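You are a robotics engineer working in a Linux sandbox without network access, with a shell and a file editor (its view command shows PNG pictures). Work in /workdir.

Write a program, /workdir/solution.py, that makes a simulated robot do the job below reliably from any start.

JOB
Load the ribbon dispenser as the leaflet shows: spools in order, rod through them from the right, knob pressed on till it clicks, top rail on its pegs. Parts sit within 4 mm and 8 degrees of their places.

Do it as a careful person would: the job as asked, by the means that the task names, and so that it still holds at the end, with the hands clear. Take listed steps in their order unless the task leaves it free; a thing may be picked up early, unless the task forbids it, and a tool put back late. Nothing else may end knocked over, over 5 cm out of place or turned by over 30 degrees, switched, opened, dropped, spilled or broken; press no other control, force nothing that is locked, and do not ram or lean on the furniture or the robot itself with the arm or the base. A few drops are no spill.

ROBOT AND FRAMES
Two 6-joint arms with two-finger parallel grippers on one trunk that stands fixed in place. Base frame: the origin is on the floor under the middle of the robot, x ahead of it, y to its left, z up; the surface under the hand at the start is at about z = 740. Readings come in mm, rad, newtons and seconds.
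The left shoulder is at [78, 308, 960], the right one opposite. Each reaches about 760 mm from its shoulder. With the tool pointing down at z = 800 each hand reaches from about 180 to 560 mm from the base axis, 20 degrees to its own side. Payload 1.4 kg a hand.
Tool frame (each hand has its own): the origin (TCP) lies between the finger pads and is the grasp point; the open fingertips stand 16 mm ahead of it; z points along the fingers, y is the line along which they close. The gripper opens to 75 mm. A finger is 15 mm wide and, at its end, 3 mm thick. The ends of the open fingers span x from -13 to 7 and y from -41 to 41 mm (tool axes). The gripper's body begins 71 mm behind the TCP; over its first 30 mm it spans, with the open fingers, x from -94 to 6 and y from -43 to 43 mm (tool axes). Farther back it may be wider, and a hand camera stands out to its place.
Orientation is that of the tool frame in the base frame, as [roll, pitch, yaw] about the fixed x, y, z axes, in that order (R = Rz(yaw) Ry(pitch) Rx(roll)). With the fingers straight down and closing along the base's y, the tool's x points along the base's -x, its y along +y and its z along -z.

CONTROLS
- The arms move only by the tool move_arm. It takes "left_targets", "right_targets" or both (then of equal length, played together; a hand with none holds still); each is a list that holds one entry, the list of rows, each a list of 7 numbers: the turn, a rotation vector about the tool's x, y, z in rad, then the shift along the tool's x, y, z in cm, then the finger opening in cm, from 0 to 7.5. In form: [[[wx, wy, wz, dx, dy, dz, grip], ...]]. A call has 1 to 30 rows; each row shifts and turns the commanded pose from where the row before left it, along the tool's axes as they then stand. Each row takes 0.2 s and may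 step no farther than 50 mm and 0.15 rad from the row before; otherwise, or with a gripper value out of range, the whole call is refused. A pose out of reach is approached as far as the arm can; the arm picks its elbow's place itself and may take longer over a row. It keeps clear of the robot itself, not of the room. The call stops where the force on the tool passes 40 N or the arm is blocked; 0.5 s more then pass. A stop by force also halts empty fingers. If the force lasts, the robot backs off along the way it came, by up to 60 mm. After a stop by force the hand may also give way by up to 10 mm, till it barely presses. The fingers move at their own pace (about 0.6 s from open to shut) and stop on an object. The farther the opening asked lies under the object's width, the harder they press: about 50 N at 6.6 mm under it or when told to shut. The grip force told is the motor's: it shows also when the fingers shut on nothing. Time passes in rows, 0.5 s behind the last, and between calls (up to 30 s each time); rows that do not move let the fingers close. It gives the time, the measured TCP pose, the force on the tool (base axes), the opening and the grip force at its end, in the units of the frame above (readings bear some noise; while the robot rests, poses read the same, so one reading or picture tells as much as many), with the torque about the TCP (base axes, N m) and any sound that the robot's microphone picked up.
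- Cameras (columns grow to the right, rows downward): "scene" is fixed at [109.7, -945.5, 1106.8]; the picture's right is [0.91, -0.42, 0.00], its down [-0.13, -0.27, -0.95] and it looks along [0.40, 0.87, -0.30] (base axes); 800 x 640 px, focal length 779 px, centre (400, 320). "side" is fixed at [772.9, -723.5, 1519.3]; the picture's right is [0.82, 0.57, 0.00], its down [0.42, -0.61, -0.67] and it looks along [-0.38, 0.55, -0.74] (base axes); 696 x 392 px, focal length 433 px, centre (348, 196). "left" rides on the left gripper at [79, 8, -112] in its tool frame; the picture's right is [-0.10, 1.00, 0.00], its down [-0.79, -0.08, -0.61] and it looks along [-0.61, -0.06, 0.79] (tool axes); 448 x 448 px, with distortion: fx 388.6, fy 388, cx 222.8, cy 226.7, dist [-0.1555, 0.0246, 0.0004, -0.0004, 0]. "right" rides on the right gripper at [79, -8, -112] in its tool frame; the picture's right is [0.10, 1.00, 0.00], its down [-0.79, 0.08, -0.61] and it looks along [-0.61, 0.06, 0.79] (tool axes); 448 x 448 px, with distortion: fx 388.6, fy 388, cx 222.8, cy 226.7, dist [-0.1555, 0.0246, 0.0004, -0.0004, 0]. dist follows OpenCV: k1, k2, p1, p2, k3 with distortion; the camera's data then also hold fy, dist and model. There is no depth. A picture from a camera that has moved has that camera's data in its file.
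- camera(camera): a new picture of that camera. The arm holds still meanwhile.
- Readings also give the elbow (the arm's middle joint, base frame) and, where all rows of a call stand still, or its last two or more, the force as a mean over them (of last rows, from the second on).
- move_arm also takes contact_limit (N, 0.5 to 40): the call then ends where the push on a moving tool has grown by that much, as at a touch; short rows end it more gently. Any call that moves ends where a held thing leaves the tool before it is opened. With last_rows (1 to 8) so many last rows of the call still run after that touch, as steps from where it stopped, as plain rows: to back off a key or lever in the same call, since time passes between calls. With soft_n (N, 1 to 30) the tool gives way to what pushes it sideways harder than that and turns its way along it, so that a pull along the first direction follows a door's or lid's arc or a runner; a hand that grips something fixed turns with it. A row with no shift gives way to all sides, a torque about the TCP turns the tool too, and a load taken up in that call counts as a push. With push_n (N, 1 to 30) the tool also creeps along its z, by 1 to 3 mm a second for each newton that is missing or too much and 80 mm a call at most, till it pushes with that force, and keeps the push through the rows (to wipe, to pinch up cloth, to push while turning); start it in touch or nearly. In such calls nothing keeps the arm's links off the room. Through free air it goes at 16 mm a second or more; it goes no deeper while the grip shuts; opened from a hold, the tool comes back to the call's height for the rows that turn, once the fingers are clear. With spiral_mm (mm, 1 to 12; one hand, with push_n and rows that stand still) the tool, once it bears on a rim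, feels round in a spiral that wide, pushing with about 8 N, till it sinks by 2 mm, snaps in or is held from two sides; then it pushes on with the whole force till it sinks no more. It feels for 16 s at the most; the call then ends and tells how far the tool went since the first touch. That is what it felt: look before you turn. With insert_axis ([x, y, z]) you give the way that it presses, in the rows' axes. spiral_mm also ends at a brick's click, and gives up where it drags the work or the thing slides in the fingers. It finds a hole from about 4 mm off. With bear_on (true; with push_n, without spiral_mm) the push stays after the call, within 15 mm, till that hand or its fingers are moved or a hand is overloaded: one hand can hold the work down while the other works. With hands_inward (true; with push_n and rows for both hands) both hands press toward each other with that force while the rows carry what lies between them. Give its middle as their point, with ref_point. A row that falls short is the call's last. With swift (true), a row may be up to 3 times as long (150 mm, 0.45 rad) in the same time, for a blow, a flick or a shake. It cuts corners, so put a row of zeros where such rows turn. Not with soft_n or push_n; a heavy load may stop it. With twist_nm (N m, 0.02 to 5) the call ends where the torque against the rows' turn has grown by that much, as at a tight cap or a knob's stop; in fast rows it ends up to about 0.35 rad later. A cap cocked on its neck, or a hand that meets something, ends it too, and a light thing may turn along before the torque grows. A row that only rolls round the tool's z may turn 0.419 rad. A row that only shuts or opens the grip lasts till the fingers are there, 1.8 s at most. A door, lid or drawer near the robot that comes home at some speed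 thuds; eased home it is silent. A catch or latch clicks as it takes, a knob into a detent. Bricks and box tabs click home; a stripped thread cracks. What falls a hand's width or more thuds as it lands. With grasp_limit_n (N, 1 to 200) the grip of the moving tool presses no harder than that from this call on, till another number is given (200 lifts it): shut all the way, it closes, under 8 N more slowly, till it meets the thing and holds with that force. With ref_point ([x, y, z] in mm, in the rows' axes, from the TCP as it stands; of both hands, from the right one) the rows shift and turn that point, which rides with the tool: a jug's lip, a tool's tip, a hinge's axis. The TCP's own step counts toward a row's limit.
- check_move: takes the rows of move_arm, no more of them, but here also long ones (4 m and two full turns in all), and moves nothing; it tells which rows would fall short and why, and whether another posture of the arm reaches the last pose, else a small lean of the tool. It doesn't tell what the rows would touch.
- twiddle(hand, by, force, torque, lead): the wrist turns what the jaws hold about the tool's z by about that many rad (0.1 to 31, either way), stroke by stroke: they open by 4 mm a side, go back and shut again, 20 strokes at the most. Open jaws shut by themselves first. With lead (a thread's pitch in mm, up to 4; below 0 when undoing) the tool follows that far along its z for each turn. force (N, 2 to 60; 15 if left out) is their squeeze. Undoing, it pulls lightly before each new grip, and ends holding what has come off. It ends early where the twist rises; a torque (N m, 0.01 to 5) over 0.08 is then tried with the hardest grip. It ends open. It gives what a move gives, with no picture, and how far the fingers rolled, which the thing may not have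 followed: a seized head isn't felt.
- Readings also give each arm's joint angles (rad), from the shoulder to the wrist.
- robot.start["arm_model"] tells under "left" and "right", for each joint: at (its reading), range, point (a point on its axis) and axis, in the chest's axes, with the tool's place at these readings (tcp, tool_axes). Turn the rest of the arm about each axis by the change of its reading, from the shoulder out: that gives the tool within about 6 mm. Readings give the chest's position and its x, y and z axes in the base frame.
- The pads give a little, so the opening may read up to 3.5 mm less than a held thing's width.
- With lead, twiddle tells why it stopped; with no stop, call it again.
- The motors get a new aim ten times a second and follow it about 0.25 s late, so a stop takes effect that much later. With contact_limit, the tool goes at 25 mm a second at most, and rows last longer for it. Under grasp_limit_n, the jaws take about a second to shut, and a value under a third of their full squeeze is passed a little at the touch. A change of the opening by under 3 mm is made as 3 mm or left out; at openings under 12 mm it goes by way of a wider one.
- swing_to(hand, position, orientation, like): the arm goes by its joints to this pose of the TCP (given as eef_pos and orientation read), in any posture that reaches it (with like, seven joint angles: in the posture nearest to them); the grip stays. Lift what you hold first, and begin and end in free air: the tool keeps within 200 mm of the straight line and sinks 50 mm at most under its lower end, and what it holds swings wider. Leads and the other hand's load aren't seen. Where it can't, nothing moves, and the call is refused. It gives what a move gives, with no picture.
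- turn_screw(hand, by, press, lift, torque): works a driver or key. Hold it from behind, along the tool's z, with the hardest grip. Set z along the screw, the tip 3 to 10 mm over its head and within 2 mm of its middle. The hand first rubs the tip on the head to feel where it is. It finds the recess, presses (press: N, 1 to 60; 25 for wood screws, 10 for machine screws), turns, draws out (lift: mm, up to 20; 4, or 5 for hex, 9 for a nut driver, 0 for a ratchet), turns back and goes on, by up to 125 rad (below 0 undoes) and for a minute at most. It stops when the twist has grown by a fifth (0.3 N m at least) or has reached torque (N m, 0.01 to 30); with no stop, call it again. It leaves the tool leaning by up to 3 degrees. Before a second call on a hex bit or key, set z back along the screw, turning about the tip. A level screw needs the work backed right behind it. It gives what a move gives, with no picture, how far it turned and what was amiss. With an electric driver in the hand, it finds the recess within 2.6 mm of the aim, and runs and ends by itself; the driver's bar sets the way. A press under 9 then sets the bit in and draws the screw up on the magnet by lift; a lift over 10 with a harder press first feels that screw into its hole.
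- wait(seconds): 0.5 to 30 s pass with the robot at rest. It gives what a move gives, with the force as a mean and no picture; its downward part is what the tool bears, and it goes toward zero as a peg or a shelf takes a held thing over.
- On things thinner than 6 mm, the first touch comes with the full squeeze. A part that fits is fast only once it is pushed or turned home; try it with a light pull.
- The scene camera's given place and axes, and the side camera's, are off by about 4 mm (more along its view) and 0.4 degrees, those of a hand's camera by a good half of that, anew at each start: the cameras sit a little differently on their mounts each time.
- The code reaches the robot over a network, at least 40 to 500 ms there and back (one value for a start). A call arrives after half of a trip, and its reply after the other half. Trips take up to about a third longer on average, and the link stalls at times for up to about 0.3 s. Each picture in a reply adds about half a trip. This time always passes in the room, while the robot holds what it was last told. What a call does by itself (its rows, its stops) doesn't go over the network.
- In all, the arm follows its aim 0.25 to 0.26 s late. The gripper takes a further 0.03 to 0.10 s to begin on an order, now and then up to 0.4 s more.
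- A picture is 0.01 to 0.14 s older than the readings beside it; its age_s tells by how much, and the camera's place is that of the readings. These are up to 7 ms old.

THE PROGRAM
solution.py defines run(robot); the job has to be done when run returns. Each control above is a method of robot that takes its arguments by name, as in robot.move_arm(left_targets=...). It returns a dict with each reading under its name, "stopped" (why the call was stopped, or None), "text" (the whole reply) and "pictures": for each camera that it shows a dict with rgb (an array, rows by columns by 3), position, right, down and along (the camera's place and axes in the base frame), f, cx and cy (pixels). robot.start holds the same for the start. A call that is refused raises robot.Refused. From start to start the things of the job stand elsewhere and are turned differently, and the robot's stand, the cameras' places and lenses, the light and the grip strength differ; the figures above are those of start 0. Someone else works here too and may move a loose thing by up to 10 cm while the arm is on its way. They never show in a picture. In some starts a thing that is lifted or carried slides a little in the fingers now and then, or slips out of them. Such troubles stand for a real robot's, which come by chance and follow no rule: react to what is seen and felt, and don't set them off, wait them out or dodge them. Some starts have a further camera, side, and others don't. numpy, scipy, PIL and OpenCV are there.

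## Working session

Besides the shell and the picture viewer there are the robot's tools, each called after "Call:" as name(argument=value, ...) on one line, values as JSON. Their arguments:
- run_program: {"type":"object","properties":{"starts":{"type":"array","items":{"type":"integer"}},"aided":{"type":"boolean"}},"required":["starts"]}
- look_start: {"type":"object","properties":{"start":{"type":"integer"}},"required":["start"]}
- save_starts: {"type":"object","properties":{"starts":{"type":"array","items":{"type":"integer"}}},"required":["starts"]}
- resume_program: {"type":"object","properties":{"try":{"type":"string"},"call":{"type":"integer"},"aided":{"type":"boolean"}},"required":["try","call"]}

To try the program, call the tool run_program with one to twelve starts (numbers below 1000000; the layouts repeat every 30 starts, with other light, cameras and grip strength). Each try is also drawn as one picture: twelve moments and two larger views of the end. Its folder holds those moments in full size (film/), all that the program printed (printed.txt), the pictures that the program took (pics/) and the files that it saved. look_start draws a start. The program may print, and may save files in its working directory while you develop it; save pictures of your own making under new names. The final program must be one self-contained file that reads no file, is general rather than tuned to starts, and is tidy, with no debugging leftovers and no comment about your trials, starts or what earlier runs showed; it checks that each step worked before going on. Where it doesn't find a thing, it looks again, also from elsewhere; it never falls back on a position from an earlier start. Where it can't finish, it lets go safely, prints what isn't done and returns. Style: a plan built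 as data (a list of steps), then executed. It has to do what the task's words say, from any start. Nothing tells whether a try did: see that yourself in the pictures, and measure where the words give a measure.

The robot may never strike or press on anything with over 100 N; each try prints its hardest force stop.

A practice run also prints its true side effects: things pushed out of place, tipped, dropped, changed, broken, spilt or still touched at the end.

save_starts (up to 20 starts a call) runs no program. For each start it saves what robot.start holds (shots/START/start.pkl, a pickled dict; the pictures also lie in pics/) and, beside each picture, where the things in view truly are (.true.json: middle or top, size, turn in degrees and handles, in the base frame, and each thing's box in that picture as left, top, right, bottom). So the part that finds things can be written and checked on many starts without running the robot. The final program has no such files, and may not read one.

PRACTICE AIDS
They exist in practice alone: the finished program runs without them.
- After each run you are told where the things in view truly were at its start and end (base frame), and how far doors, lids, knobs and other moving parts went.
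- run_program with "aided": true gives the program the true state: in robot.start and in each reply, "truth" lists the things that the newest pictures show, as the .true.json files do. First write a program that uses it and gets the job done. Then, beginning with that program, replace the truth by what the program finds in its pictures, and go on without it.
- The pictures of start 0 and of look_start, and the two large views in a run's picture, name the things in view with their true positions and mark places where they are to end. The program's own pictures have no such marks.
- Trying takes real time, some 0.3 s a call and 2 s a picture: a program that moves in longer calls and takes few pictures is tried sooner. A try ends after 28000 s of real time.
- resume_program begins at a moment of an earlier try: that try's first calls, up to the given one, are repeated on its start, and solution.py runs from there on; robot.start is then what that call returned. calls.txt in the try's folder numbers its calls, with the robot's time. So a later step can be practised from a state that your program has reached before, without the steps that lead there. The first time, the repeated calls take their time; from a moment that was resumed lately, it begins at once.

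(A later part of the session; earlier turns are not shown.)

```bash
cd /workdir; cat runs/011_start0/log.txt | cut -c1-170
```

```text
3/12  look 0 left True [-5.8  1.2 -2.6  3.2  3.6 -0. ] creep 2.3 at [-77. 388. 149.] grip 74.90
4/12  look 1 right True [-3.3 -0.3 -2.2  1.6  1.7  2.3] creep 0.4 at [-139. -320.  151.] grip 74.90
6/18  look 2 left True [ 1.5 -1.7  1.5  0.3 -0.   0.1] creep 0.1 at [  5. 299. 155.] grip 74.90
7/18  look 3 right True [-0.9 -2.6  0.2 -0.1  0.  -0.2] creep 0.3 at [   3. -303.  154.] grip 74.90
9/25  look 4 left True [ 1.4 -0.6 -0.8 -0.  -0.1 -0.1] creep 1.8 at [ 51. 255. 153.] grip 74.90
10/25  look 5 right True [ 0.9  0.1 -0.2  0.  -0.3  0.1] creep 2.3 at [  51. -256.  154.] grip 74.90
12/29  look 6 left True [ 0.2 -0.  -1.1 -0.1 -0.  -0. ] creep 2.0 at [ -1. 111. 151.] grip 74.90
13/29  look 7 right True [-2.8  0.5 -1.2  0.   0.1  0.1] creep 2.6 at [  -4. -110.  153.] grip 74.90
14/29  scene 8
14/29   FIND dispenser [ 30. -23.  -0.] yaw 176.50 sup 0.88 merit 0.69
14/29   FIND rod [ 110.2 -239.8   19.8] yaw 0.03 sup 0.88 merit 0.76
14/29   FIND knob [-94.6 200.4  16.3] yaw 84.57 sup 0.38 merit 0.35
14/29   FIND rail [-100.  -239.8   11.3] yaw -179.99 sup 0.92 merit 0.86
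14/29   FIND red spool [ 95.  279.1  28.1] yaw -0.18 sup 0.75 merit 0.54
14/29   FIND black spool [  5.  223.1  27.8] yaw -0.04 sup 0.87 merit 0.37
14/29   FIND pink spool [ 95.  166.9  27.6] yaw 179.65 sup 0.69 merit 0.47
14/29   FIND green spool [ 95.3 335.2  27.4] yaw 0.12 sup 0.74 merit 0.51
14/29   FIND white spool [  5.1 279.   27.4] yaw -0.00 sup 0.77 merit 0.60
14/29   FIND blue spool [ 95.2 222.8  27.3] yaw 179.94 sup 0.77 merit 0.42
14/29   FIND yellow spool [  5.1 335.2  27.9] yaw 0.00 sup 0.87 merit 0.70
15/66   TEXT the left forearm leant on something, up to 7 N
16/71   TEXT the left forearm leant on something, up to 7 N
17/71  look 9 right True [-0.8  0.1 -0.   0.  -0.   0. ] creep 0.3 at [-15. -21. 135.] grip 74.90
17/71   fit dispenser [ 0.   0.1 -0.1 -0.   0.1 -0. ] sup 0.84 merit 0.69 n 575
18/74   TEXT the left forearm leant on something, up to 7 N
19/74  look 10 right True [-0.3  0.3 -0.1 -0.  -0.   0.2] creep 0.4 at [ 28. -22. 103.] grip 74.90
19/74   fit dispenser [-0.   0.   0.   0.1  0.1  0.1] sup 0.87 merit 0.68 n 584
20/76   TEXT the left forearm leant on something, up to 7 N
21/80   TEXT the left forearm leant on something, up to 9 N
22/80  look 11 right True [-0.2  0.5 -0.2 -0.  -0.   0.2] creep 0.3 at [ 28. -23.  37.] grip 74.90
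22/80   fit dispenser [-0.1 -0.  -0.   0.1  0.1 -0. ] sup 0.83 merit 0.52 n 392
23/83   TEXT the left forearm leant on something, up to 8 N
24/84   TEXT the left forearm leant on something, up to 8 N
25/91   TEXT the left forearm leant on something, up to 8 N
26/96   TEXT the left forearm leant on something, up to 8 N
27/98   TEXT the left forearm leant on something, up to 8 N
28/100   TEXT the left forearm leant on something, up to 8 N
29/107   TEXT the left forearm leant on something, up to 8 N
30/110   TEXT the left forearm leant on something, up to 8 N
31/110  look 12 right True [-0.4 -1.  -0.4 -0.   0.1  0.1] creep 1.0 at [-67.  75. 136.] grip 74.60
31/110   fit dispenser [-3.1 -0.7 -0.2  0.2 -0.4 -0.2] sup 0.81 merit 0.65 n 587
32/118   TEXT the left forearm leant on something, up to 8 N
33/121   TEXT the left forearm leant on something, up to 8 N
34/121  look 13 right True [-2.2 -2.4  0.4  0.1 -0.3 -0.1] creep 3.9 at [-33.  53. 102.] grip 74.60
34/121   fit dispenser [ 0.4 -0.  -0.3 -0.  -0.   0.3] sup 0.83 merit 0.68 n 586
35/123   TEXT the left forearm leant on something, up to 8 N
36/127   TEXT the left forearm leant on something, up to 10 N
37/131   TEXT the left forearm leant on something, up to 10 N
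38/134   TEXT the left forearm leant on something, up to 10 N
39/138   TEXT the left forearm leant on something, up to 10 N
40/138  look 14 right True [-2.6 -1.7 -0.2  0.1 -0.2  0.1] creep 4.0 at [-32.  53.  37.] grip 74.60
40/138   fit dispenser [ 0.1  0.   0.   0.1 -0.  -0. ] sup 0.84 merit 0.60 n 388
41/140   TEXT the left forearm leant on something, up to 9 N
42/142   TEXT the left forearm leant on something, up to 9 N
43/149   TEXT the left forearm leant on something, up to 9 N
44/153   TEXT the left forearm leant on something, up to 9 N
45/155   TEXT the left forearm leant on something, up to 9 N
46/157   TEXT the left forearm leant on something, up to 8 N
47/159   TEXT the left forearm leant on something, up to 9 N
48/159  look 15 right True [ 0.  -0.3 -0.6 -0.   0.   0.1] creep 0.1 at [-76.  76. 135.] grip 74.60
48/159   fit dispenser [-0.3 -1.  -0.4 -0.1 -0.   0.3] sup 0.77 merit 0.64 n 575
49/162   TEXT the left forearm leant on something, up to 9 N
50/162  look 16 right True [-0.4 -0.9 -0.9 -0.1  0.2  0. ] creep 1.5 at [-34.  75. 101.] grip 74.60
50/162   fit dispenser [ 0.5 -0.  -0.5 -0.   0.2  0. ] sup 0.84 merit 0.65 n 578
51/165   TEXT the left forearm leant on something, up to 9 N
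52/169   TEXT the left forearm leant on something, up to 10 N
53/172   TEXT the left forearm leant on something, up to 10 N
54/172  look 17 right True [-0.5 -0.1 -0.7 -0.   0.   0.2] creep 0.1 at [-32.  75.  37.] grip 74.60
54/172   fit dispenser [-0.1 -0.1 -0.1  0.   0.2  0. ] sup 0.77 merit 0.50 n 388
55/175   TEXT the left forearm leant on something, up to 9 N
56/176   TEXT the left forearm leant on something, up to 9 N
57/183   TEXT the left forearm leant on something, up to 9 N
58/187   TEXT the left forearm leant on something, up to 9 N
59/189   TEXT the left forearm leant on something, up to 9 N
60/191   TEXT the left forearm leant on something, up to 8 N
61/198   TEXT the left forearm leant on something, up to 9 N
62/202   TEXT the left forearm leant on something, up to 9 N
63/202  look 18 right True [ 0.4 -0.6 -0.1  0.  -0.   0.1] creep 0.7 at [-82.  78. 140.] grip 74.60
63/202   fit dispenser [-3.6 -0.9 -0.4  0.4 -0.2 -0.2] sup 0.83 merit 0.68 n 598
64/210   TEXT the left forearm leant on something, up to 9 N
65/213   TEXT the left forearm leant on something, up to 9 N
66/213  look 19 right True [-2.5 -2.5  0.  -0.  -0.3 -0. ] creep 3.8 at [-53.  51. 100.] grip 74.60
66/213   fit dispenser [ 0.4 -0.1 -0.4 -0.  -0.   0.4] sup 0.84 merit 0.68 n 587
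67/215   TEXT the left forearm leant on something, up to 9 N
68/219   TEXT the left forearm leant on something, up to 10 N
69/223   TEXT the left forearm leant on something, up to 10 N
70/223  look 20 right True [-2.5 -2.1 -0.2  0.1 -0.2  0.1] creep 3.9 at [-51.  52.  38.] grip 74.60
70/223   fit dispenser [ 0.1  0.  -0.   0.  -0.1 -0.1] sup 0.84 merit 0.72 n 389
71/225   TEXT the left forearm leant on something, up to 10 N
72/227   TEXT the left forearm leant on something, up to 8 N
73/234   TEXT the left forearm leant on something, up to 9 N
74/238   TEXT the left forearm leant on something, up to 9 N
75/241   TEXT the left forearm leant on something, up to 9 N
76/242   TEXT the left forearm leant on something, up to 8 N
```

```bash
cd /workdir; ls; wc -l src/*.py; cat tools/build.sh
```

```text
__pycache__
pics
runs
shots
solution.py
src
start0
tmp
tools
  190 src/a_geometry.py
  492 src/b_vision.py
  304 src/c_arm.py
  286 src/d_job.py
   41 src/exp_base.py
   37 src/z_debug.py
 1350 total
#!/bin/bash
# usage: build.sh [extra files]  -> /workdir/solution.py and /workdir/tools/lib.py
cd /workdir; cat src/[a-e]_*.py > tools/lib.py; cat tools/lib.py "$@" > solution.py; python3 -m py_compile solution.py
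```

```bash
cd /workdir; cat src/a_geometry.py src/b_vision.py
```

```text
"""Loads the ribbon dispenser: six spools, the rod, the knob and the top rail.

All planning is done in the frame of the project board (origin in the middle of its top, x away from the
robot, y to the left, z up; mm and rad).  The grid printed on the board tells the true pose of a hand in
every picture, and the parts are measured by fitting models of them to the same pictures.
"""
from dataclasses import dataclass, field
from functools import cached_property

import cv2
import numpy as np
from scipy.spatial.transform import Rotation

X, Y, Z = np.eye(3)
DEG = np.pi / 180


class Trouble(Exception):
    """A step did not work out; the text tells what was seen or felt."""


# ---------------------------------------------------------------------------------------------- poses

def turn(rotvec):
    return cv2.Rodrigues(np.asarray(rotvec, float))[0]


def rotvec(R):
    return Rotation.from_matrix(R).as_rotvec()


def pose(p=(0, 0, 0), R=None):
    T = np.eye(4)
    T[:3, 3] = p
    if R is not None:
        T[:3, :3] = R
    return T


def flat_pose(x, y, z, yaw=0.0):
    return pose((x, y, z), turn(Z * yaw))


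def inverse(T):
    return pose(-T[:3, :3].T @ T[:3, 3], T[:3, :3].T)


def apply(T, points):
    return np.asarray(points, float) @ T[:3, :3].T + T[:3, 3]


def nudged(T, step):
    """T shifted by step[:3] and turned about its own origin by step[3:], both in the outer axes."""
    return pose(T[:3, 3] + step[:3], turn(step[3:]) @ T[:3, :3])


def shifted(T, shift):
    return pose(T[:3, 3] + shift, T[:3, :3])


def carried(lever):
    """The matrix that turns a small step of a body into that of its point at the end of the lever."""
    return np.block([[np.eye(3), np.cross(lever, np.eye(3))], [np.zeros((3, 3)), np.eye(3)]])


def gap(A, B):
    """The step that nudges A into B."""
    return np.r_[B[:3, 3] - A[:3, 3], rotvec(B[:3, :3] @ A[:3, :3].T)]


def yaw_of(T):
    return np.arctan2(-T[0, 1], T[1, 1])


def wrapped(angle, period=2 * np.pi):
    return (angle + period / 2) % period - period / 2


def norm(v):
    return float(np.linalg.norm(v))


def unit(v):
    return v / np.maximum(np.linalg.norm(v, axis=-1, keepdims=True), 1e-12)


# --------------------------------------------------------------------------------------------- shapes

@dataclass
class Box:
    low: tuple
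    high: tuple
    colour: str = None
    drawn: bool = True

    def edges(self, eye, spacing):
        low, high = np.array(self.low, float), np.array(self.high, float)
        for k in range(3):
            i, j = (k + 1) % 3, (k + 2) % 3
            along = spread(low[k] + 1.5, high[k] - 1.5, spacing)
            for a in (low[i], high[i]):
                for b in (low[j], high[j]):
                    points = np.zeros((len(along), 3))
                    points[:, k], points[:, i], points[:, j] = along, a, b
                    yield points, np.tile(np.eye(3)[k], (len(along), 1))

    def blocks(self, points, eye):
        way = eye - points
        way = np.where(np.abs(way) < 1e-9, 1e-9, way)
        a, b = (np.array(self.low) + 0.15 - points) / way, (np.array(self.high) - 0.15 - points) / way
        return np.minimum(np.maximum(a, b).min(1), 1) > np.maximum(np.minimum(a, b).max(1), 0)

    def surface(self, spacing):
        for k in range(3):
            i, j = (k + 1) % 3, (k + 2) % 3
            a, b = np.meshgrid(*(spread(self.low[m], self.high[m], spacing) for m in (i, j)))
            for level, side in ((self.low[k], -1), (self.high[k], 1)):
                points = np.zeros((a.size, 3))
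                points[:, i], points[:, j], points[:, k] = a.ravel(), b.ravel(), level
                yield points, np.tile(side * np.eye(3)[k], (a.size, 1))


@dataclass
class Round:
    """A cylinder, or with end_radius a cone, along one of the axes; without length, a circle on a face."""
    centre: tuple
    axis: int
    length: float
    radius: float
    colour: str = None
    end_radius: float = None
    rims: tuple = (-1, 1)
    drawn: bool = True

    def ring(self, angles):
        out = np.zeros((len(angles), 3))
        out[:, (self.axis + 1) % 3], out[:, (self.axis + 2) % 3] = np.cos(angles), np.sin(angles)
        return out

    def radius_at(self, along):
        if self.end_radius is None:
            return self.radius + 0 * along
        return self.radius + (self.end_radius - self.radius) * (along / self.length + 0.5)

    def edges(self, eye, spacing):
        axis, centre = np.eye(3)[self.axis], np.array(self.centre, float)
        for side in self.rims if self.length else (0,):
            along = side * self.length / 2
            radius = self.radius_at(along)
            out = self.ring(spread(0, 2 * np.pi, min(spacing / radius, 0.4)))
            yield centre + along * axis + radius * out, np.cross(axis, out)
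        a, b = np.roll(eye - centre, -self.axis)[1:]
        if self.length > 4 and np.hypot(a, b) > self.radius + 1:
            along = spread(1 - self.length / 2, self.length / 2 - 1, spacing)[:, None]
            half = np.arccos(self.radius / np.hypot(a, b))
            for out in self.ring(np.arctan2(b, a) + np.array([half, -half])):
                yield centre + along * axis + self.radius_at(along) * out, np.tile(axis, (len(along), 1))

    def blocks(self, points, eye):
        if not self.length:
            return np.zeros(len(points), bool)
        start, way = (np.roll(v, -self.axis, 1) for v in (points - self.centre, eye - points))
        half = self.length / 2 - 0.15
        ends = (np.array([-half, half]) - start[:, :1]) / np.where(np.abs(way[:, :1]) < 1e-9, 1e-9, way[:, :1])
        first, last = np.maximum(ends.min(1), 0), np.minimum(ends.max(1), 1)
        nearest = -(start[:, 1:] * way[:, 1:]).sum(1) / np.maximum((way[:, 1:] ** 2).sum(1), 1e-9)
        at = start + np.clip(nearest, first, last)[:, None] * way
        return (first < last) & (np.hypot(at[:, 1], at[:, 2]) < self.radius_at(at[:, 0]) - 0.15)

    def surface(self, spacing):
        axis, out = np.eye(3)[self.axis], self.ring(spread(0, 2 * np.pi, min(spacing / self.radius, 0.9)))
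        for along in spread(-self.length / 2, self.length / 2, spacing):
            normals = out if self.length else np.tile(axis * np.sign(self.centre[self.axis]), (len(out), 1))
            yield self.centre + along * axis + self.radius_at(along) * out, normals


def spread(low, high, spacing):
    """The middles of equal stretches, about spacing long, between low and high."""
    count = max(1, round((high - low) / spacing))
    return low + (np.arange(count) + 0.5) * (high - low) / count


def hidden(points, eye, things):
    """Which points the things, as (shapes, pose) pairs, hide from the eye."""
    out = np.zeros(len(points), bool)
    for shapes, T in things:
        local, local_eye = apply(inverse(T), points), apply(inverse(T), eye)
        for shape in shapes:
            out |= shape.blocks(local, local_eye)
    return out


# ------------------------------------------------------------------------------ the parts and the hand

BOARD_HALF = np.array([160.0, 380.0])
BOARD_TOP = 746.0
GRID = 25.4

AXIS_HEIGHT = 40.6
PLATE_INSIDE, PLATE_OUTSIDE, PLATE_TOP = 79.5, 91.5, 74.0
PEG_PLACE, PEG_TOP = 85.5, 87.0
SLOT_PITCH, DIVIDER_TOP = 27.0, 30.0
SPOOL_RADIUS = 25.0
ROD_TIP, ROD_SHOULDER, ROD_GRIP = 110.0, -90.0, -101.0

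ALL_CHANNELS = np.eye(3, dtype=np.float32)
REDNESS = np.float32([[1.0], [-0.5], [-0.5]])


@dataclass(eq=False)
class Model:
    """A part, with its long axis along y.  Its edges are sought in the given mix of colour channels."""
    name: str
    shapes: list
    colour: str
    spacing: float
    channels: np.ndarray = field(default_factory=lambda: ALL_CHANNELS)
    turn_step: float = 12 * DEG
    lift: float = 2.0
    height: float = 0.0
    turn_span: float = np.pi

    @property
    def stances(self):
        return [flat_pose(0, 0, self.height, yaw) for yaw in np.arange(0, self.turn_span - 0.01, self.turn_step)]

    @cached_property
    def surface(self):
        """Points on the coloured shapes, their normals and their colours."""
        patches = [(points, normals, [shape.colour] * len(points)) for shape in self.shapes if shape.colour
                   for points, normals in shape.surface(2 * self.spacing)]
        return [np.concatenate(part) for part in zip(*patches)]


def spool_model(colour):
    shapes = [Round((0, 0, 0), 1, 19.2, 23.5, colour, rims=())]
    for side in (-1, 1):
        shapes += [Round((0, side * 10.35, 0), 1, 1.4, SPOOL_RADIUS, "wood"),
                   Round((0, side * 11.06, 0), 1, 0, 22.5, "wood", drawn=False),
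                   Round((0, side * 11.06, 0), 1, 0, 7.8)]
    return Model(f"{colour} spool", shapes, colour, 3.5, turn_step=30 * DEG, height=27.0)


def dispenser_model():
    shapes = [Box((-40, -95, 0), (40, 95, 13.6), "cream")]
    shapes += [Box((-29.8, k * SLOT_PITCH - 1.35, 13.6), (29.8, k * SLOT_PITCH + 1.35, 29.6), "wood")
               for k in range(-2, 3)]
    for side in (-1, 1):
        near, far = sorted((side * PLATE_INSIDE, side * PLATE_OUTSIDE))
        shapes += [Box((-31.9, near, 13.6), (31.9, far, 73.8), "cream"),
                   Round((0, side * PEG_PLACE, 79), 2, 10, 3, rims=()),
                   Round((0, near, AXIS_HEIGHT), 1, 0, 9.5), Round((0, far, AXIS_HEIGHT), 1, 0, 9.5),
                   Round((side * 18, 0, 18), 1, 2 * PLATE_INSIDE, 4, "wood", rims=())]
    return Model("dispenser", shapes, "cream", 5.0, lift=0.3)


DISPENSER = dispenser_model()
ROD = Model("rod", [Round((0, -99, 0), 1, 18, 10.7, "black"), Round((0, 3, 0), 1, 186, 4, "wood", rims=()),
                    Round((0, 104, 0), 1, 8, 2.8, "wood", rims=()), Round((0, 109.6, 0), 1, 0, 1.7),
                    Round((0, -110, 0), 1, 0, 8.5)], "wood", 3.0, turn_step=6 * DEG, height=20.0, turn_span=2 * np.pi)
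KNOB = Model("knob", [Round((0, 0, 0), 1, 16, 11, "red"), Round((0, -10, 0), 1, 0, 9),
                      Round((0, 10, 0), 1, 0, 9)], "red", 2.0, REDNESS, 30 * DEG, height=16.0)
RAIL = Model("rail", [Box((-14, -98, -4.5), (14, 98, 4.5), "red"), Round((0, -PEG_PLACE, 4.5), 2, 0, 3.5),
                      Round((0, PEG_PLACE, 4.5), 2, 0, 3.5)], "red", 3.0, REDNESS, height=11.4)

# A finger's outline as its hand's camera sees it, from the wedge round the tip to the back of the finger:
# tool x, distance outward from the gripping face, tool z.
FINGER = np.array([(-60, 2.6, -41), (-41.0, 1.75, -24.1), (-26.8, 0.8, -8.7), (-19.4, 0.3, -1.2),
                   (-12.7, 0.2, 7.0), (-5.2, 0.25, 15.5), (5.5, 0.2, 15.9), (6.3, 2.8, 14.9), (6.3, 5.3, 2.2),
                   (6.3, 8.5, -14.0), (6.3, 10.3, -19.0), (6.3, 15.1, -30.6), (6.3, 21.8, -45.8),
                   (6.3, 27, -57), (6.3, 27, -75), (-40, 3, -70)])


def finger(side, opening):
    return FINGER * (1, side, 1) + side * opening / 2 * Y


@dataclass
class FingerEnds:
    opening: float
    drawn: bool = True
    colour: str = None

    def edges(self, eye, spacing):
        for side in (-1, 1):
            corners = finger(side, self.opening)[1:13]
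            for a, b in zip(corners, corners[1:]):
                share = spread(0, 1, spacing / norm(b - a))[:, None]
                yield a + share * (b - a), np.tile(unit(b - a), (len(share), 1))

    def blocks(self, points, eye):
        return np.zeros(len(points), bool)


# ------------------------------------------------------------------------------------------- pictures

# log(R/G) and log(B/G) against the board's grey, their spreads, and the range of log brightness.
COLOURS = {
    "cream": (0.09, -0.13, 0.06, 0.07, -0.9, 9), "wood": (0.22, -0.32, 0.08, 0.11, -1.2, 9),
    "red": (1.2, 0.06, 0.4, 0.2, -9, 9), "pink": (0.43, 0.08, 0.13, 0.1, -0.45, 9),
    "green": (-0.32, -0.46, 0.18, 0.18, -9, 9), "blue": (-0.23, 0.42, 0.15, 0.18, -9, 9),
    "yellow": (0.24, -1.15, 0.15, 0.35, -9, 9), "white": (0.06, -0.07, 0.07, 0.08, 0.1, 9),
    "black": (0.09, -0.05, 0.09, 0.1, -9, -0.3),
}


class View:
    """A picture with its camera.  T is the camera's pose, first as told and then in the board's frame."""

    def __init__(self, picture):
        self.rgb = np.asarray(picture["rgb"], np.float32)
        self.size = np.array(self.rgb.shape[1::-1])
        self.focal = np.array([picture["f"], picture.get("fy", picture["f"])], float)
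        self.centre = np.array([picture["cx"], picture["cy"]]) - 0.5
        self.dist = np.array(picture.get("dist", np.zeros(5)), float)
        axes = np.array([picture["right"], picture["down"], picture["along"]]).T
        self.T = pose(picture["position"], turn(rotvec(axes)))
        self.clear = np.ones(self.rgb.shape[:2], bool)
        self.grey = np.log([140.0, 140.0, 140.0])
        self.maps = {}

    @property
    def eye(self):
        return self.T[:3, 3]

    def pixels(self, local):
        x, y = (local[..., k] / np.maximum(local[..., 2], 1) for k in (0, 1))
        k1, k2, p1, p2, k3 = self.dist
        r = np.minimum(x * x + y * y, 1.5)
        radial = 1 + r * (k1 + r * (k2 + r * k3))
        return np.stack([x * radial + 2 * p1 * x * y + p2 * (r + 2 * x * x),
                         y * radial + p1 * (r + 2 * y * y) + 2 * p2 * x * y], -1) * self.focal + self.centre

    def project(self, points):
        """The pixels of points, and which of them lie in the picture and clear of the camera's own hand."""
        local = (points - self.eye) @ self.T[:3, :3]
        uv = self.pixels(local)
        inside = (local[..., 2] > 30) & (uv > 4).all(-1) & (uv < self.size - 5).all(-1)
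        return uv, inside & self.pick(self.clear, uv)

    def pick(self, image, uv):
        at = np.clip(uv + 0.5, 0, self.size - 1).astype(int)
        return image[at[..., 1], at[..., 0]]

    def rays(self, uv):
        K = np.array([[self.focal[0], 0, self.centre[0]], [0, self.focal[1], self.centre[1]], [0, 0, 1]])
        flat = cv2.undistortPointsIter(np.asarray(uv, float).reshape(-1, 1, 2), K, self.dist, None, None,
                                       (cv2.TERM_CRITERIA_COUNT, 12, 0))[:, 0]
        return np.c_[flat, np.ones(len(flat))]

    def mask_hand(self, mount, opening):
        """Marks the pixels that the camera's own hand covers."""
        covered = np.zeros(self.clear.shape, np.uint8)
        body = np.array([(x, y, z) for x, z in ((-8, -52), (20, -100)) for y in np.linspace(-70, 70, 8)])
        body[8:] = body[:7:-1]
        for outline in (finger(-1, opening), finger(1, opening), body):
            cv2.fillPoly(covered, [np.round(self.pixels(apply(inverse(mount), outline))).astype(np.int32)], 1)
        self.clear = cv2.dilate(covered, np.ones((9, 9))) == 0

    def balance(self):
        """Takes the board's colour as the reference for all others."""
        spots = np.mgrid[-150:151:8, -370:371:8, 0:1].reshape(3, -1).T
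        uv, ok = self.project(spots)
        if ok.sum() > 30:
            logs = np.log(self.pick(cv2.blur(self.rgb, (3, 3)), uv[ok]) + 10)
            tint = logs - logs.mean(1, keepdims=True)
< truncated lines 367-402 >
...fset), best[None], 0)[0]
    soft = cv2.GaussianBlur(view.rgb, (0, 0), 1.5)
    plain = cv2.morphologyEx(np.log(soft.mean(2) + 20), cv2.MORPH_GRADIENT, np.ones((7, 7))) < 0.22
    grain = cv2.blur(np.abs(cv2.GaussianBlur(level, (0, 0), 0.8) - cv2.GaussianBlur(level, (0, 0), 2)), (21, 21))
    ok = ((ridge.max(0) > np.clip(1.6 * grain, 0.012, 0.024)) & (np.abs(offset) < 0.6) & plain & view.clear
          & (np.ptp(soft, axis=2) < 0.25 * (soft.max(2) + 10)))
    ok[:5] = ok[-5:] = ok[:, :5] = ok[:, -5:] = False
    _, labels, stats, _ = cv2.connectedComponentsWithStats(ok.astype(np.uint8))
    v, u = np.nonzero(ok & (stats[:, 2:4].max(1) >= 9)[labels])
    best = best[v, u]
    before, top, after = (ridge[(best + k) % 12, v, u] for k in (-1, 0, 1))
    angle = angles[best] + np.pi / 24 * (after - before) / np.maximum(2 * top - before - after, 1e-6)
    across = np.c_[np.cos(angles[best]), np.sin(angles[best])]
    return np.c_[u, v] + offset[v, u, None] * across, np.c_[-np.sin(angle), np.cos(angle)]


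def level_with_grid(T, planes):
    """Turns the camera till the planes through its marks hold the grid's two directions."""
    for scale in (0.15, 0.1, 0.07, 0.05, 0.04, 0.03, 0.03):
        normals = planes @ T[:3, :3].T
        family = np.abs(normals[:, :2]).argmin(1)
        error = normals[np.arange(len(normals)), family]
        J, weight = np.cross(normals, np.eye(3)[family]), 1 / (1 + (error / scale) ** 2) ** 2
        step = -np.linalg.solve(J.T @ (J * weight[:, None]) + 0.3 * np.eye(3), J.T @ (weight * error))
        T = nudged(T, np.r_[0, 0, 0, step])
    return T


def phase_with_grid(T, rays, family):
    """Sets the camera's height and shift so that the marks fall on grid lines."""
    heights, trials = T[2, 3] + np.arange(-25, 25, 1.5), []
    for lean in np.mgrid[0:1, 0:1, 0:1, -1:2, -1:2, 0:1].reshape(6, -1).T * 0.01:
        leaned = nudged(T, lean)
        way = rays @ leaned[:3, :3].T
        slope = way[np.arange(len(way)), family] / -way[:, 2]
        waves = np.array([np.exp(2j * np.pi / GRID * heights[:, None] * slope[family == k]).sum(1) for k in (0, 1)])
        best = np.abs(waves).sum(0).argmax()
        shift = wrapped(-np.angle(waves[:, best]) / (2 * np.pi) * GRID - T[:2, 3], GRID)
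        trials.append((np.abs(waves[:, best]).sum(), shifted(leaned, np.r_[shift, heights[best] - T[2, 3]])))
    return max(trials, key=lambda trial: trial[0])[1]


def snap_to_grid(view, T, rays, family, prior, information):
    """Least squares of the marks against the grid; gives the pose, its information and the marks that agree."""
    index = np.arange(len(rays))
    for scale in (4, 3, 2, 1.5, 1, 0.7, 0.7, 0.7):
        way = rays @ T[:3, :3].T
        reach = -T[2, 3] / way[:, 2]
        normal = np.eye(3)[family]
        normal[:, 2] = -way[index, family] / way[:, 2]
        pixel = view.focal[0] / reach / np.linalg.norm(normal, axis=1)
        error = wrapped(T[family, 3] + way[index, family] * reach, GRID) * pixel
        J = np.c_[normal, np.cross(way * reach[:, None], normal)] * pixel[:, None]
        weight = 0.5 / (1 + (error / scale) ** 2) ** 2
        H = J.T @ (J * weight[:, None]) + information
        T = nudged(T, np.linalg.solve(H, information @ gap(T, prior) - J.T @ (weight * error)))
    return T, H, np.abs(error) < 1


def outline_points(inset):
    """Points round the board, inset from its edge, and the axis that each one's edge lies across."""
    points, across = [], []
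    for axis in (0, 1):
        for side in (-1, 1):
            along = spread(25 - BOARD_HALF[1 - axis], BOARD_HALF[1 - axis] - 25, 8)[:, None]
            points.append(side * (BOARD_HALF[axis] - inset) * np.eye(3)[axis] + along * np.eye(3)[1 - axis])
            across += [axis] * len(along)
    return np.vstack(points), np.array(across)


def outline_votes(view, shifts):
    """For each shift of the board, which points of its outline show dark board inside and light table outside."""
    level = cv2.GaussianBlur(view.rgb.mean(2), (0, 0), 1)
    (inner, inner_ok), (outer, outer_ok) = (view.project(outline_points(inset)[0] + shifts[:, None])
                                            for inset in (5, -9))
    inner, outer = view.pick(level, inner), view.pick(level, outer)
    return inner_ok & outer_ok & (outer > 1.3 * inner) & (inner > 45)


def pose_from_grid(view, covariance):
    """Corrects view.T by the grid.  Gives the covariance left, or None where too little of the grid shows."""
    prior, information = view.T, np.linalg.inv(covariance)
    uv, direction = grid_marks(view)
    if len(uv) < 120:
        return None
    rays = view.rays(uv)
    planes = unit(np.cross(rays, view.rays(uv + direction)))
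    fits = []
    for afresh in (False, True):
        T = level_with_grid(prior, planes) if afresh else prior
        normals, way = np.abs(planes @ T[:3, :3].T), rays @ T[:3, :3].T
        spots = T[:2, 3] - way[:, :2] * T[2, 3] / np.minimum(way[:, 2:], -0.1)
        usable = (normals[:, :2].min(1) < 0.15) & (way[:, 2] < -0.25) & (np.abs(spots) < BOARD_HALF + 20).all(1)
        family = normals[usable, :2].argmax(1)
        if usable.sum() < 100:
            continue
        if afresh:
            T = phase_with_grid(T, rays[usable], family)
        T, H, agree = snap_to_grid(view, T, rays[usable], family, T, 0.05 * information)
        if agree.mean() > 0.55 and min(agree[family == k].sum() for k in (0, 1)) > 25:
            fits.append((agree.sum(), T, H, rays[usable], family))
        if agree.mean() > 0.85 and fits:
            break
    if not fits:
        return None
    _, view.T, H, rays, family = max(fits, key=lambda fit: fit[0])
    cells = GRID * np.mgrid[-2:3, -2:3, 0:1].reshape(3, -1).T
    misses = gap(prior, view.T) + np.c_[cells, 0 * cells]
    doubt = np.einsum("ij,jk,ik->i", misses, np.linalg.inv(covariance + np.linalg.inv(H)), misses)
    cell = cells[(doubt - np.minimum(outline_votes(view, -cells).sum(1), 200) / 2).argmin()]
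    T, H, agree = snap_to_grid(view, shifted(view.T, cell), rays, family, prior, information)
    view.T = T if agree.mean() > 0.5 else prior
    return np.linalg.inv(H) if agree.mean() > 0.5 else None


def find_board(view):
    """The board's pose in the base frame from a fixed camera's picture, or None."""
    told, trials = view.T, []
    shifts = np.mgrid[250:620:6, -350:250:6, 0:1].reshape(3, -1).T
    across = outline_points(0)[1]
    for yaw in np.arange(-12, 13, 1.5) * DEG:
        frame = flat_pose(0, 0, BOARD_TOP, yaw)
        view.T = inverse(frame) @ told
        votes = outline_votes(view, shifts)
        score = np.sqrt(votes[:, across == 0].sum(1)) + np.sqrt(votes[:, across == 1].sum(1))
        trials.append((score.max(), frame @ pose(shifts[score >= score.max() - 0.05].mean(0))))
    view.T = told
    score, board = max(trials, key=lambda trial: trial[0])
    return board if score > 9 else None


# ---------------------------------------------------------------------------------- finding and measuring

NEAR_BY = 30 * np.vstack([np.eye(3), -np.eye(3)])


def thinned(points, count):
    return points[np.linspace(0, len(points) - 1, min(count, len(points))).astype(int)]


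def colour_samples(model, eye):
    """Points that should show each of the model's colours to this eye, and points beside the model."""
    points, normals, colours = model.surface
    facing, alone = (unit(eye - points) * normals).sum(1), [(model.shapes, np.eye(4))]
    front = thinned(np.nonzero(facing > 0.3)[0], 260)
    beside = thinned((points + 6 * normals)[np.abs(facing) < 0.5], 160)
    shown = ~hidden(np.vstack([points[front], beside + 300 * unit(beside - eye)]), eye, alone)
    front, beside = front[shown[:len(front)]], beside[shown[len(front):]]
    groups = {None: beside, **{colour: points[front[colours[front] == colour]] for colour in set(colours[front])}}
    return {colour: thinned(part, 45) for colour, part in groups.items() if len(part)}


def colour_scores(model, views, R, centres):
    """How well the model, turned by R and put at each of the centres, matches the colours in the views."""
    sums, counts = {}, {}
    for view in views:
        if not view.project(centres[:: 1 + len(centres) // 20, None] + NEAR_BY)[1].any():
            continue
        for colour, points in colour_samples(model, (view.eye - centres.mean(0)) @ R).items():
            uv, ok = view.project((centres[:, None] + points @ R.T).astype(np.float32))
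            sums[colour] = sums.get(colour, 0) + (view.pick(view.likeness(colour or model.colour), uv) * ok).mean(1)
            counts[colour] = counts.get(colour, 0) + ok.mean(1)
    shares = {colour: sums[colour] / np.maximum(counts[colour], 0.6) for colour in sums}
    beside = shares.pop(None, 0)
    if not shares:
        return np.zeros(len(centres))
    return np.prod(list(shares.values()), axis=0) ** (1 / len(shares)) * (1 - 0.8 * beside)


def search(model, views, stances, middle, half, step):
    """The places within half of middle where the model, in one of the stances, best matches the colours."""
    spots = np.array([(middle[0] + x, middle[1] + y, 0) for x in spread(-half[0], half[0], step)
                      for y in spread(-half[1], half[1], step)])
    hits, seen = np.zeros(len(spots)), np.zeros(len(spots))
    for view in views:
        uv, ok = view.project(spots + stances[0][2, 3] * Z)
        hits += ok * view.pick(cv2.dilate(view.likeness(model.colour), np.ones((21, 21))), uv)
        seen += ok
    spots = spots[hits >= 0.4 * np.maximum(seen, 0.1 * (len(spots) > 200))]
    tiles = np.floor((spots[:, :2] - middle[:2] + 60) / 120) @ (1, 100)
    trials = []
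    for tile in np.unique(tiles):
        for stance in stances:
            centres = spots[tiles == tile] + stance[2, 3] * Z
            scores = colour_scores(model, views, stance[:3, :3], centres)
            trials += [(scores[k], pose(centres[k], stance[:3, :3])) for k in np.argsort(-scores)[:12]]
    peaks = []
    for _, T in sorted(trials, key=lambda trial: -trial[0]):
        if len(peaks) < 6 and all(norm(gap(T, peak) * (1, 1, 1, 40, 40, 40)) > 2.2 * step for peak in peaks):
            peaks.append(T)
    return peaks


def edge_offsets(view, image, uv, normals, reach):
    """How far along each normal the picture's nearest clear edge lies, and whether there is one."""
    steps = np.arange(-reach - 1, reach + 1.01, 0.5)
    profile = 0
    for aside in (-1, 0, 1):
        at = ((uv + aside * normals[:, ::-1] * (1, -1))[:, None] + steps[:, None] * normals[:, None]).astype("f4")
        profile = profile + np.atleast_3d(cv2.remap(image, at[..., 0], at[..., 1], cv2.INTER_LINEAR)) / 3
    slope = np.linalg.norm(profile[:, 2:] - profile[:, :-2], axis=2)
    before, top, after = slope[:, :-2], slope[:, 1:-1], slope[:, 2:]
    merit = ((top >= after) & (top > before) & (top > 8)) * np.minimum(top, 40)
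    merit = merit * np.exp(-1.5 * (steps[2:-2] / reach) ** 2)
    best = (np.arange(len(uv)), merit.argmax(1))
    fraction = (after - before)[best] / 4 / np.maximum((2 * top - before - after)[best], 1e-3)
    return steps[2:-2][best[1]] + fraction, merit[best] > 0


@dataclass
class Fit:
    T: np.ndarray
    support: float
    points: int
    merit: float = 0.0


def fit_edges(model, views, guess, freedom, axes=np.eye(3), others=(), reach=8):
    """Moves the model from the guess till its edges lie on those in the views.

    freedom tells how far the guess may be off along and about the given axes; others may hide the model.
    """
    basis = np.kron(np.eye(2), axes)
    information = basis @ np.diag(1 / np.square(freedom)) @ basis.T
    images = [view.rgb @ model.channels for view in views]
    T, error, count = guess, np.zeros(0), 0
    for span in [r for r in (16, 12, 8, 6, 4, 3, 2, 2) if r <= reach]:
        rows, offsets, count = [], [], 0
        for view, image in zip(views, images):
            eye = apply(inverse(T), view.eye)
            points, tangents = (np.vstack(part) for part in zip(
                *(edge for shape in model.shapes if shape.drawn for edge in shape.edges(eye, model.spacing))))
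            points, tangents = apply(T, points), tangents @ T[:3, :3].T
            uv, ok = view.project(points)
            ok &= ~hidden(points, view.eye, [(model.shapes, T), *others])
            if ok.any():
                points, uv = points[ok], uv[ok]
                normals = unit(view.project(points + 0.1 * tangents[ok])[0] - uv)[:, ::-1] * (1, -1)
                pull = np.stack([((view.project(points + 0.1 * e)[0] - uv) * normals).sum(1) for e in np.eye(3)], 1)
                offset, found = edge_offsets(view, image, uv, normals, span)
                rows.append(10 * np.c_[pull, np.cross(points - T[:3, 3], pull)][found])
                offsets.append(offset[found])
                count += ok.sum()
        if not rows:
            return Fit(guess, 0.0, 0)
        J, offset, step = np.vstack(rows), np.concatenate(offsets), np.zeros(6)
        for scale in np.array([1.0, 0.6, 0.4, 0.3, 0.3]) * span:
            weight = 0.5 / (1 + ((offset - J @ step) / scale) ** 2) ** 2
            step = np.linalg.solve(J.T @ (J * weight[:, None]) + information,
                                   J.T @ (weight * offset) + information @ gap(T, guess))
        T, error = nudged(T, step), offset - J @ step
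    return Fit(T, float((np.abs(error) < 1).sum() / max(count, 1)), int(count))


def measure(model, views, guess, freedom=None, **options):
    """Fits the model near the guess, by default as standing on the board, and rates the fit by the colours too."""
    fit = fit_edges(model, views, guess, freedom or [8, 8, model.lift, 0.005, 0.005, 0.15], **options)
    fit.merit = fit.support * colour_scores(model, views, fit.T[:3, :3], fit.T[None, :3, 3])[0]
    return fit


def find(model, views, stances, middle, half, others=()):
    """The best fit of the model in one of the stances within half of middle."""
    fits, step = [Fit(stances[0], 0.0, 0)], 2 * model.spacing
    for peak in search(model, views, stances, middle, half, step):
        finer = [nudged(peak, np.r_[0, 0, 0, Z * k * model.turn_step / 4]) for k in range(-2, 3)]
        for guess in search(model, views, finer, peak[:3, 3], (step, step), step / 3)[:1]:
            fits.append(measure(model, views, guess, others=others))
    return max(fits, key=lambda fit: fit.merit)


def camera_mount(view, told, opening):
    """Where a hand's camera truly sits in its tool frame, from the outline of the fingers; or None."""
    placed, clear = view.T, view.clear
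    view.T, view.clear = told, np.ones_like(clear)
    model = Model("fingers", [FingerEnds(opening)], "black", 1.0)
    fits = [fit_edges(model, [view], pose(shift), [4, 4, 4, 0.003, 0.003, 0.003], reach=12)
            for shift in np.vstack([np.zeros(3), 4 * np.eye(3), -4 * np.eye(3)])]
    view.T, view.clear = placed, clear
    best = max(fits, key=lambda fit: fit.support)
    return inverse(best.T) @ told if best.support > 0.6 else None
```

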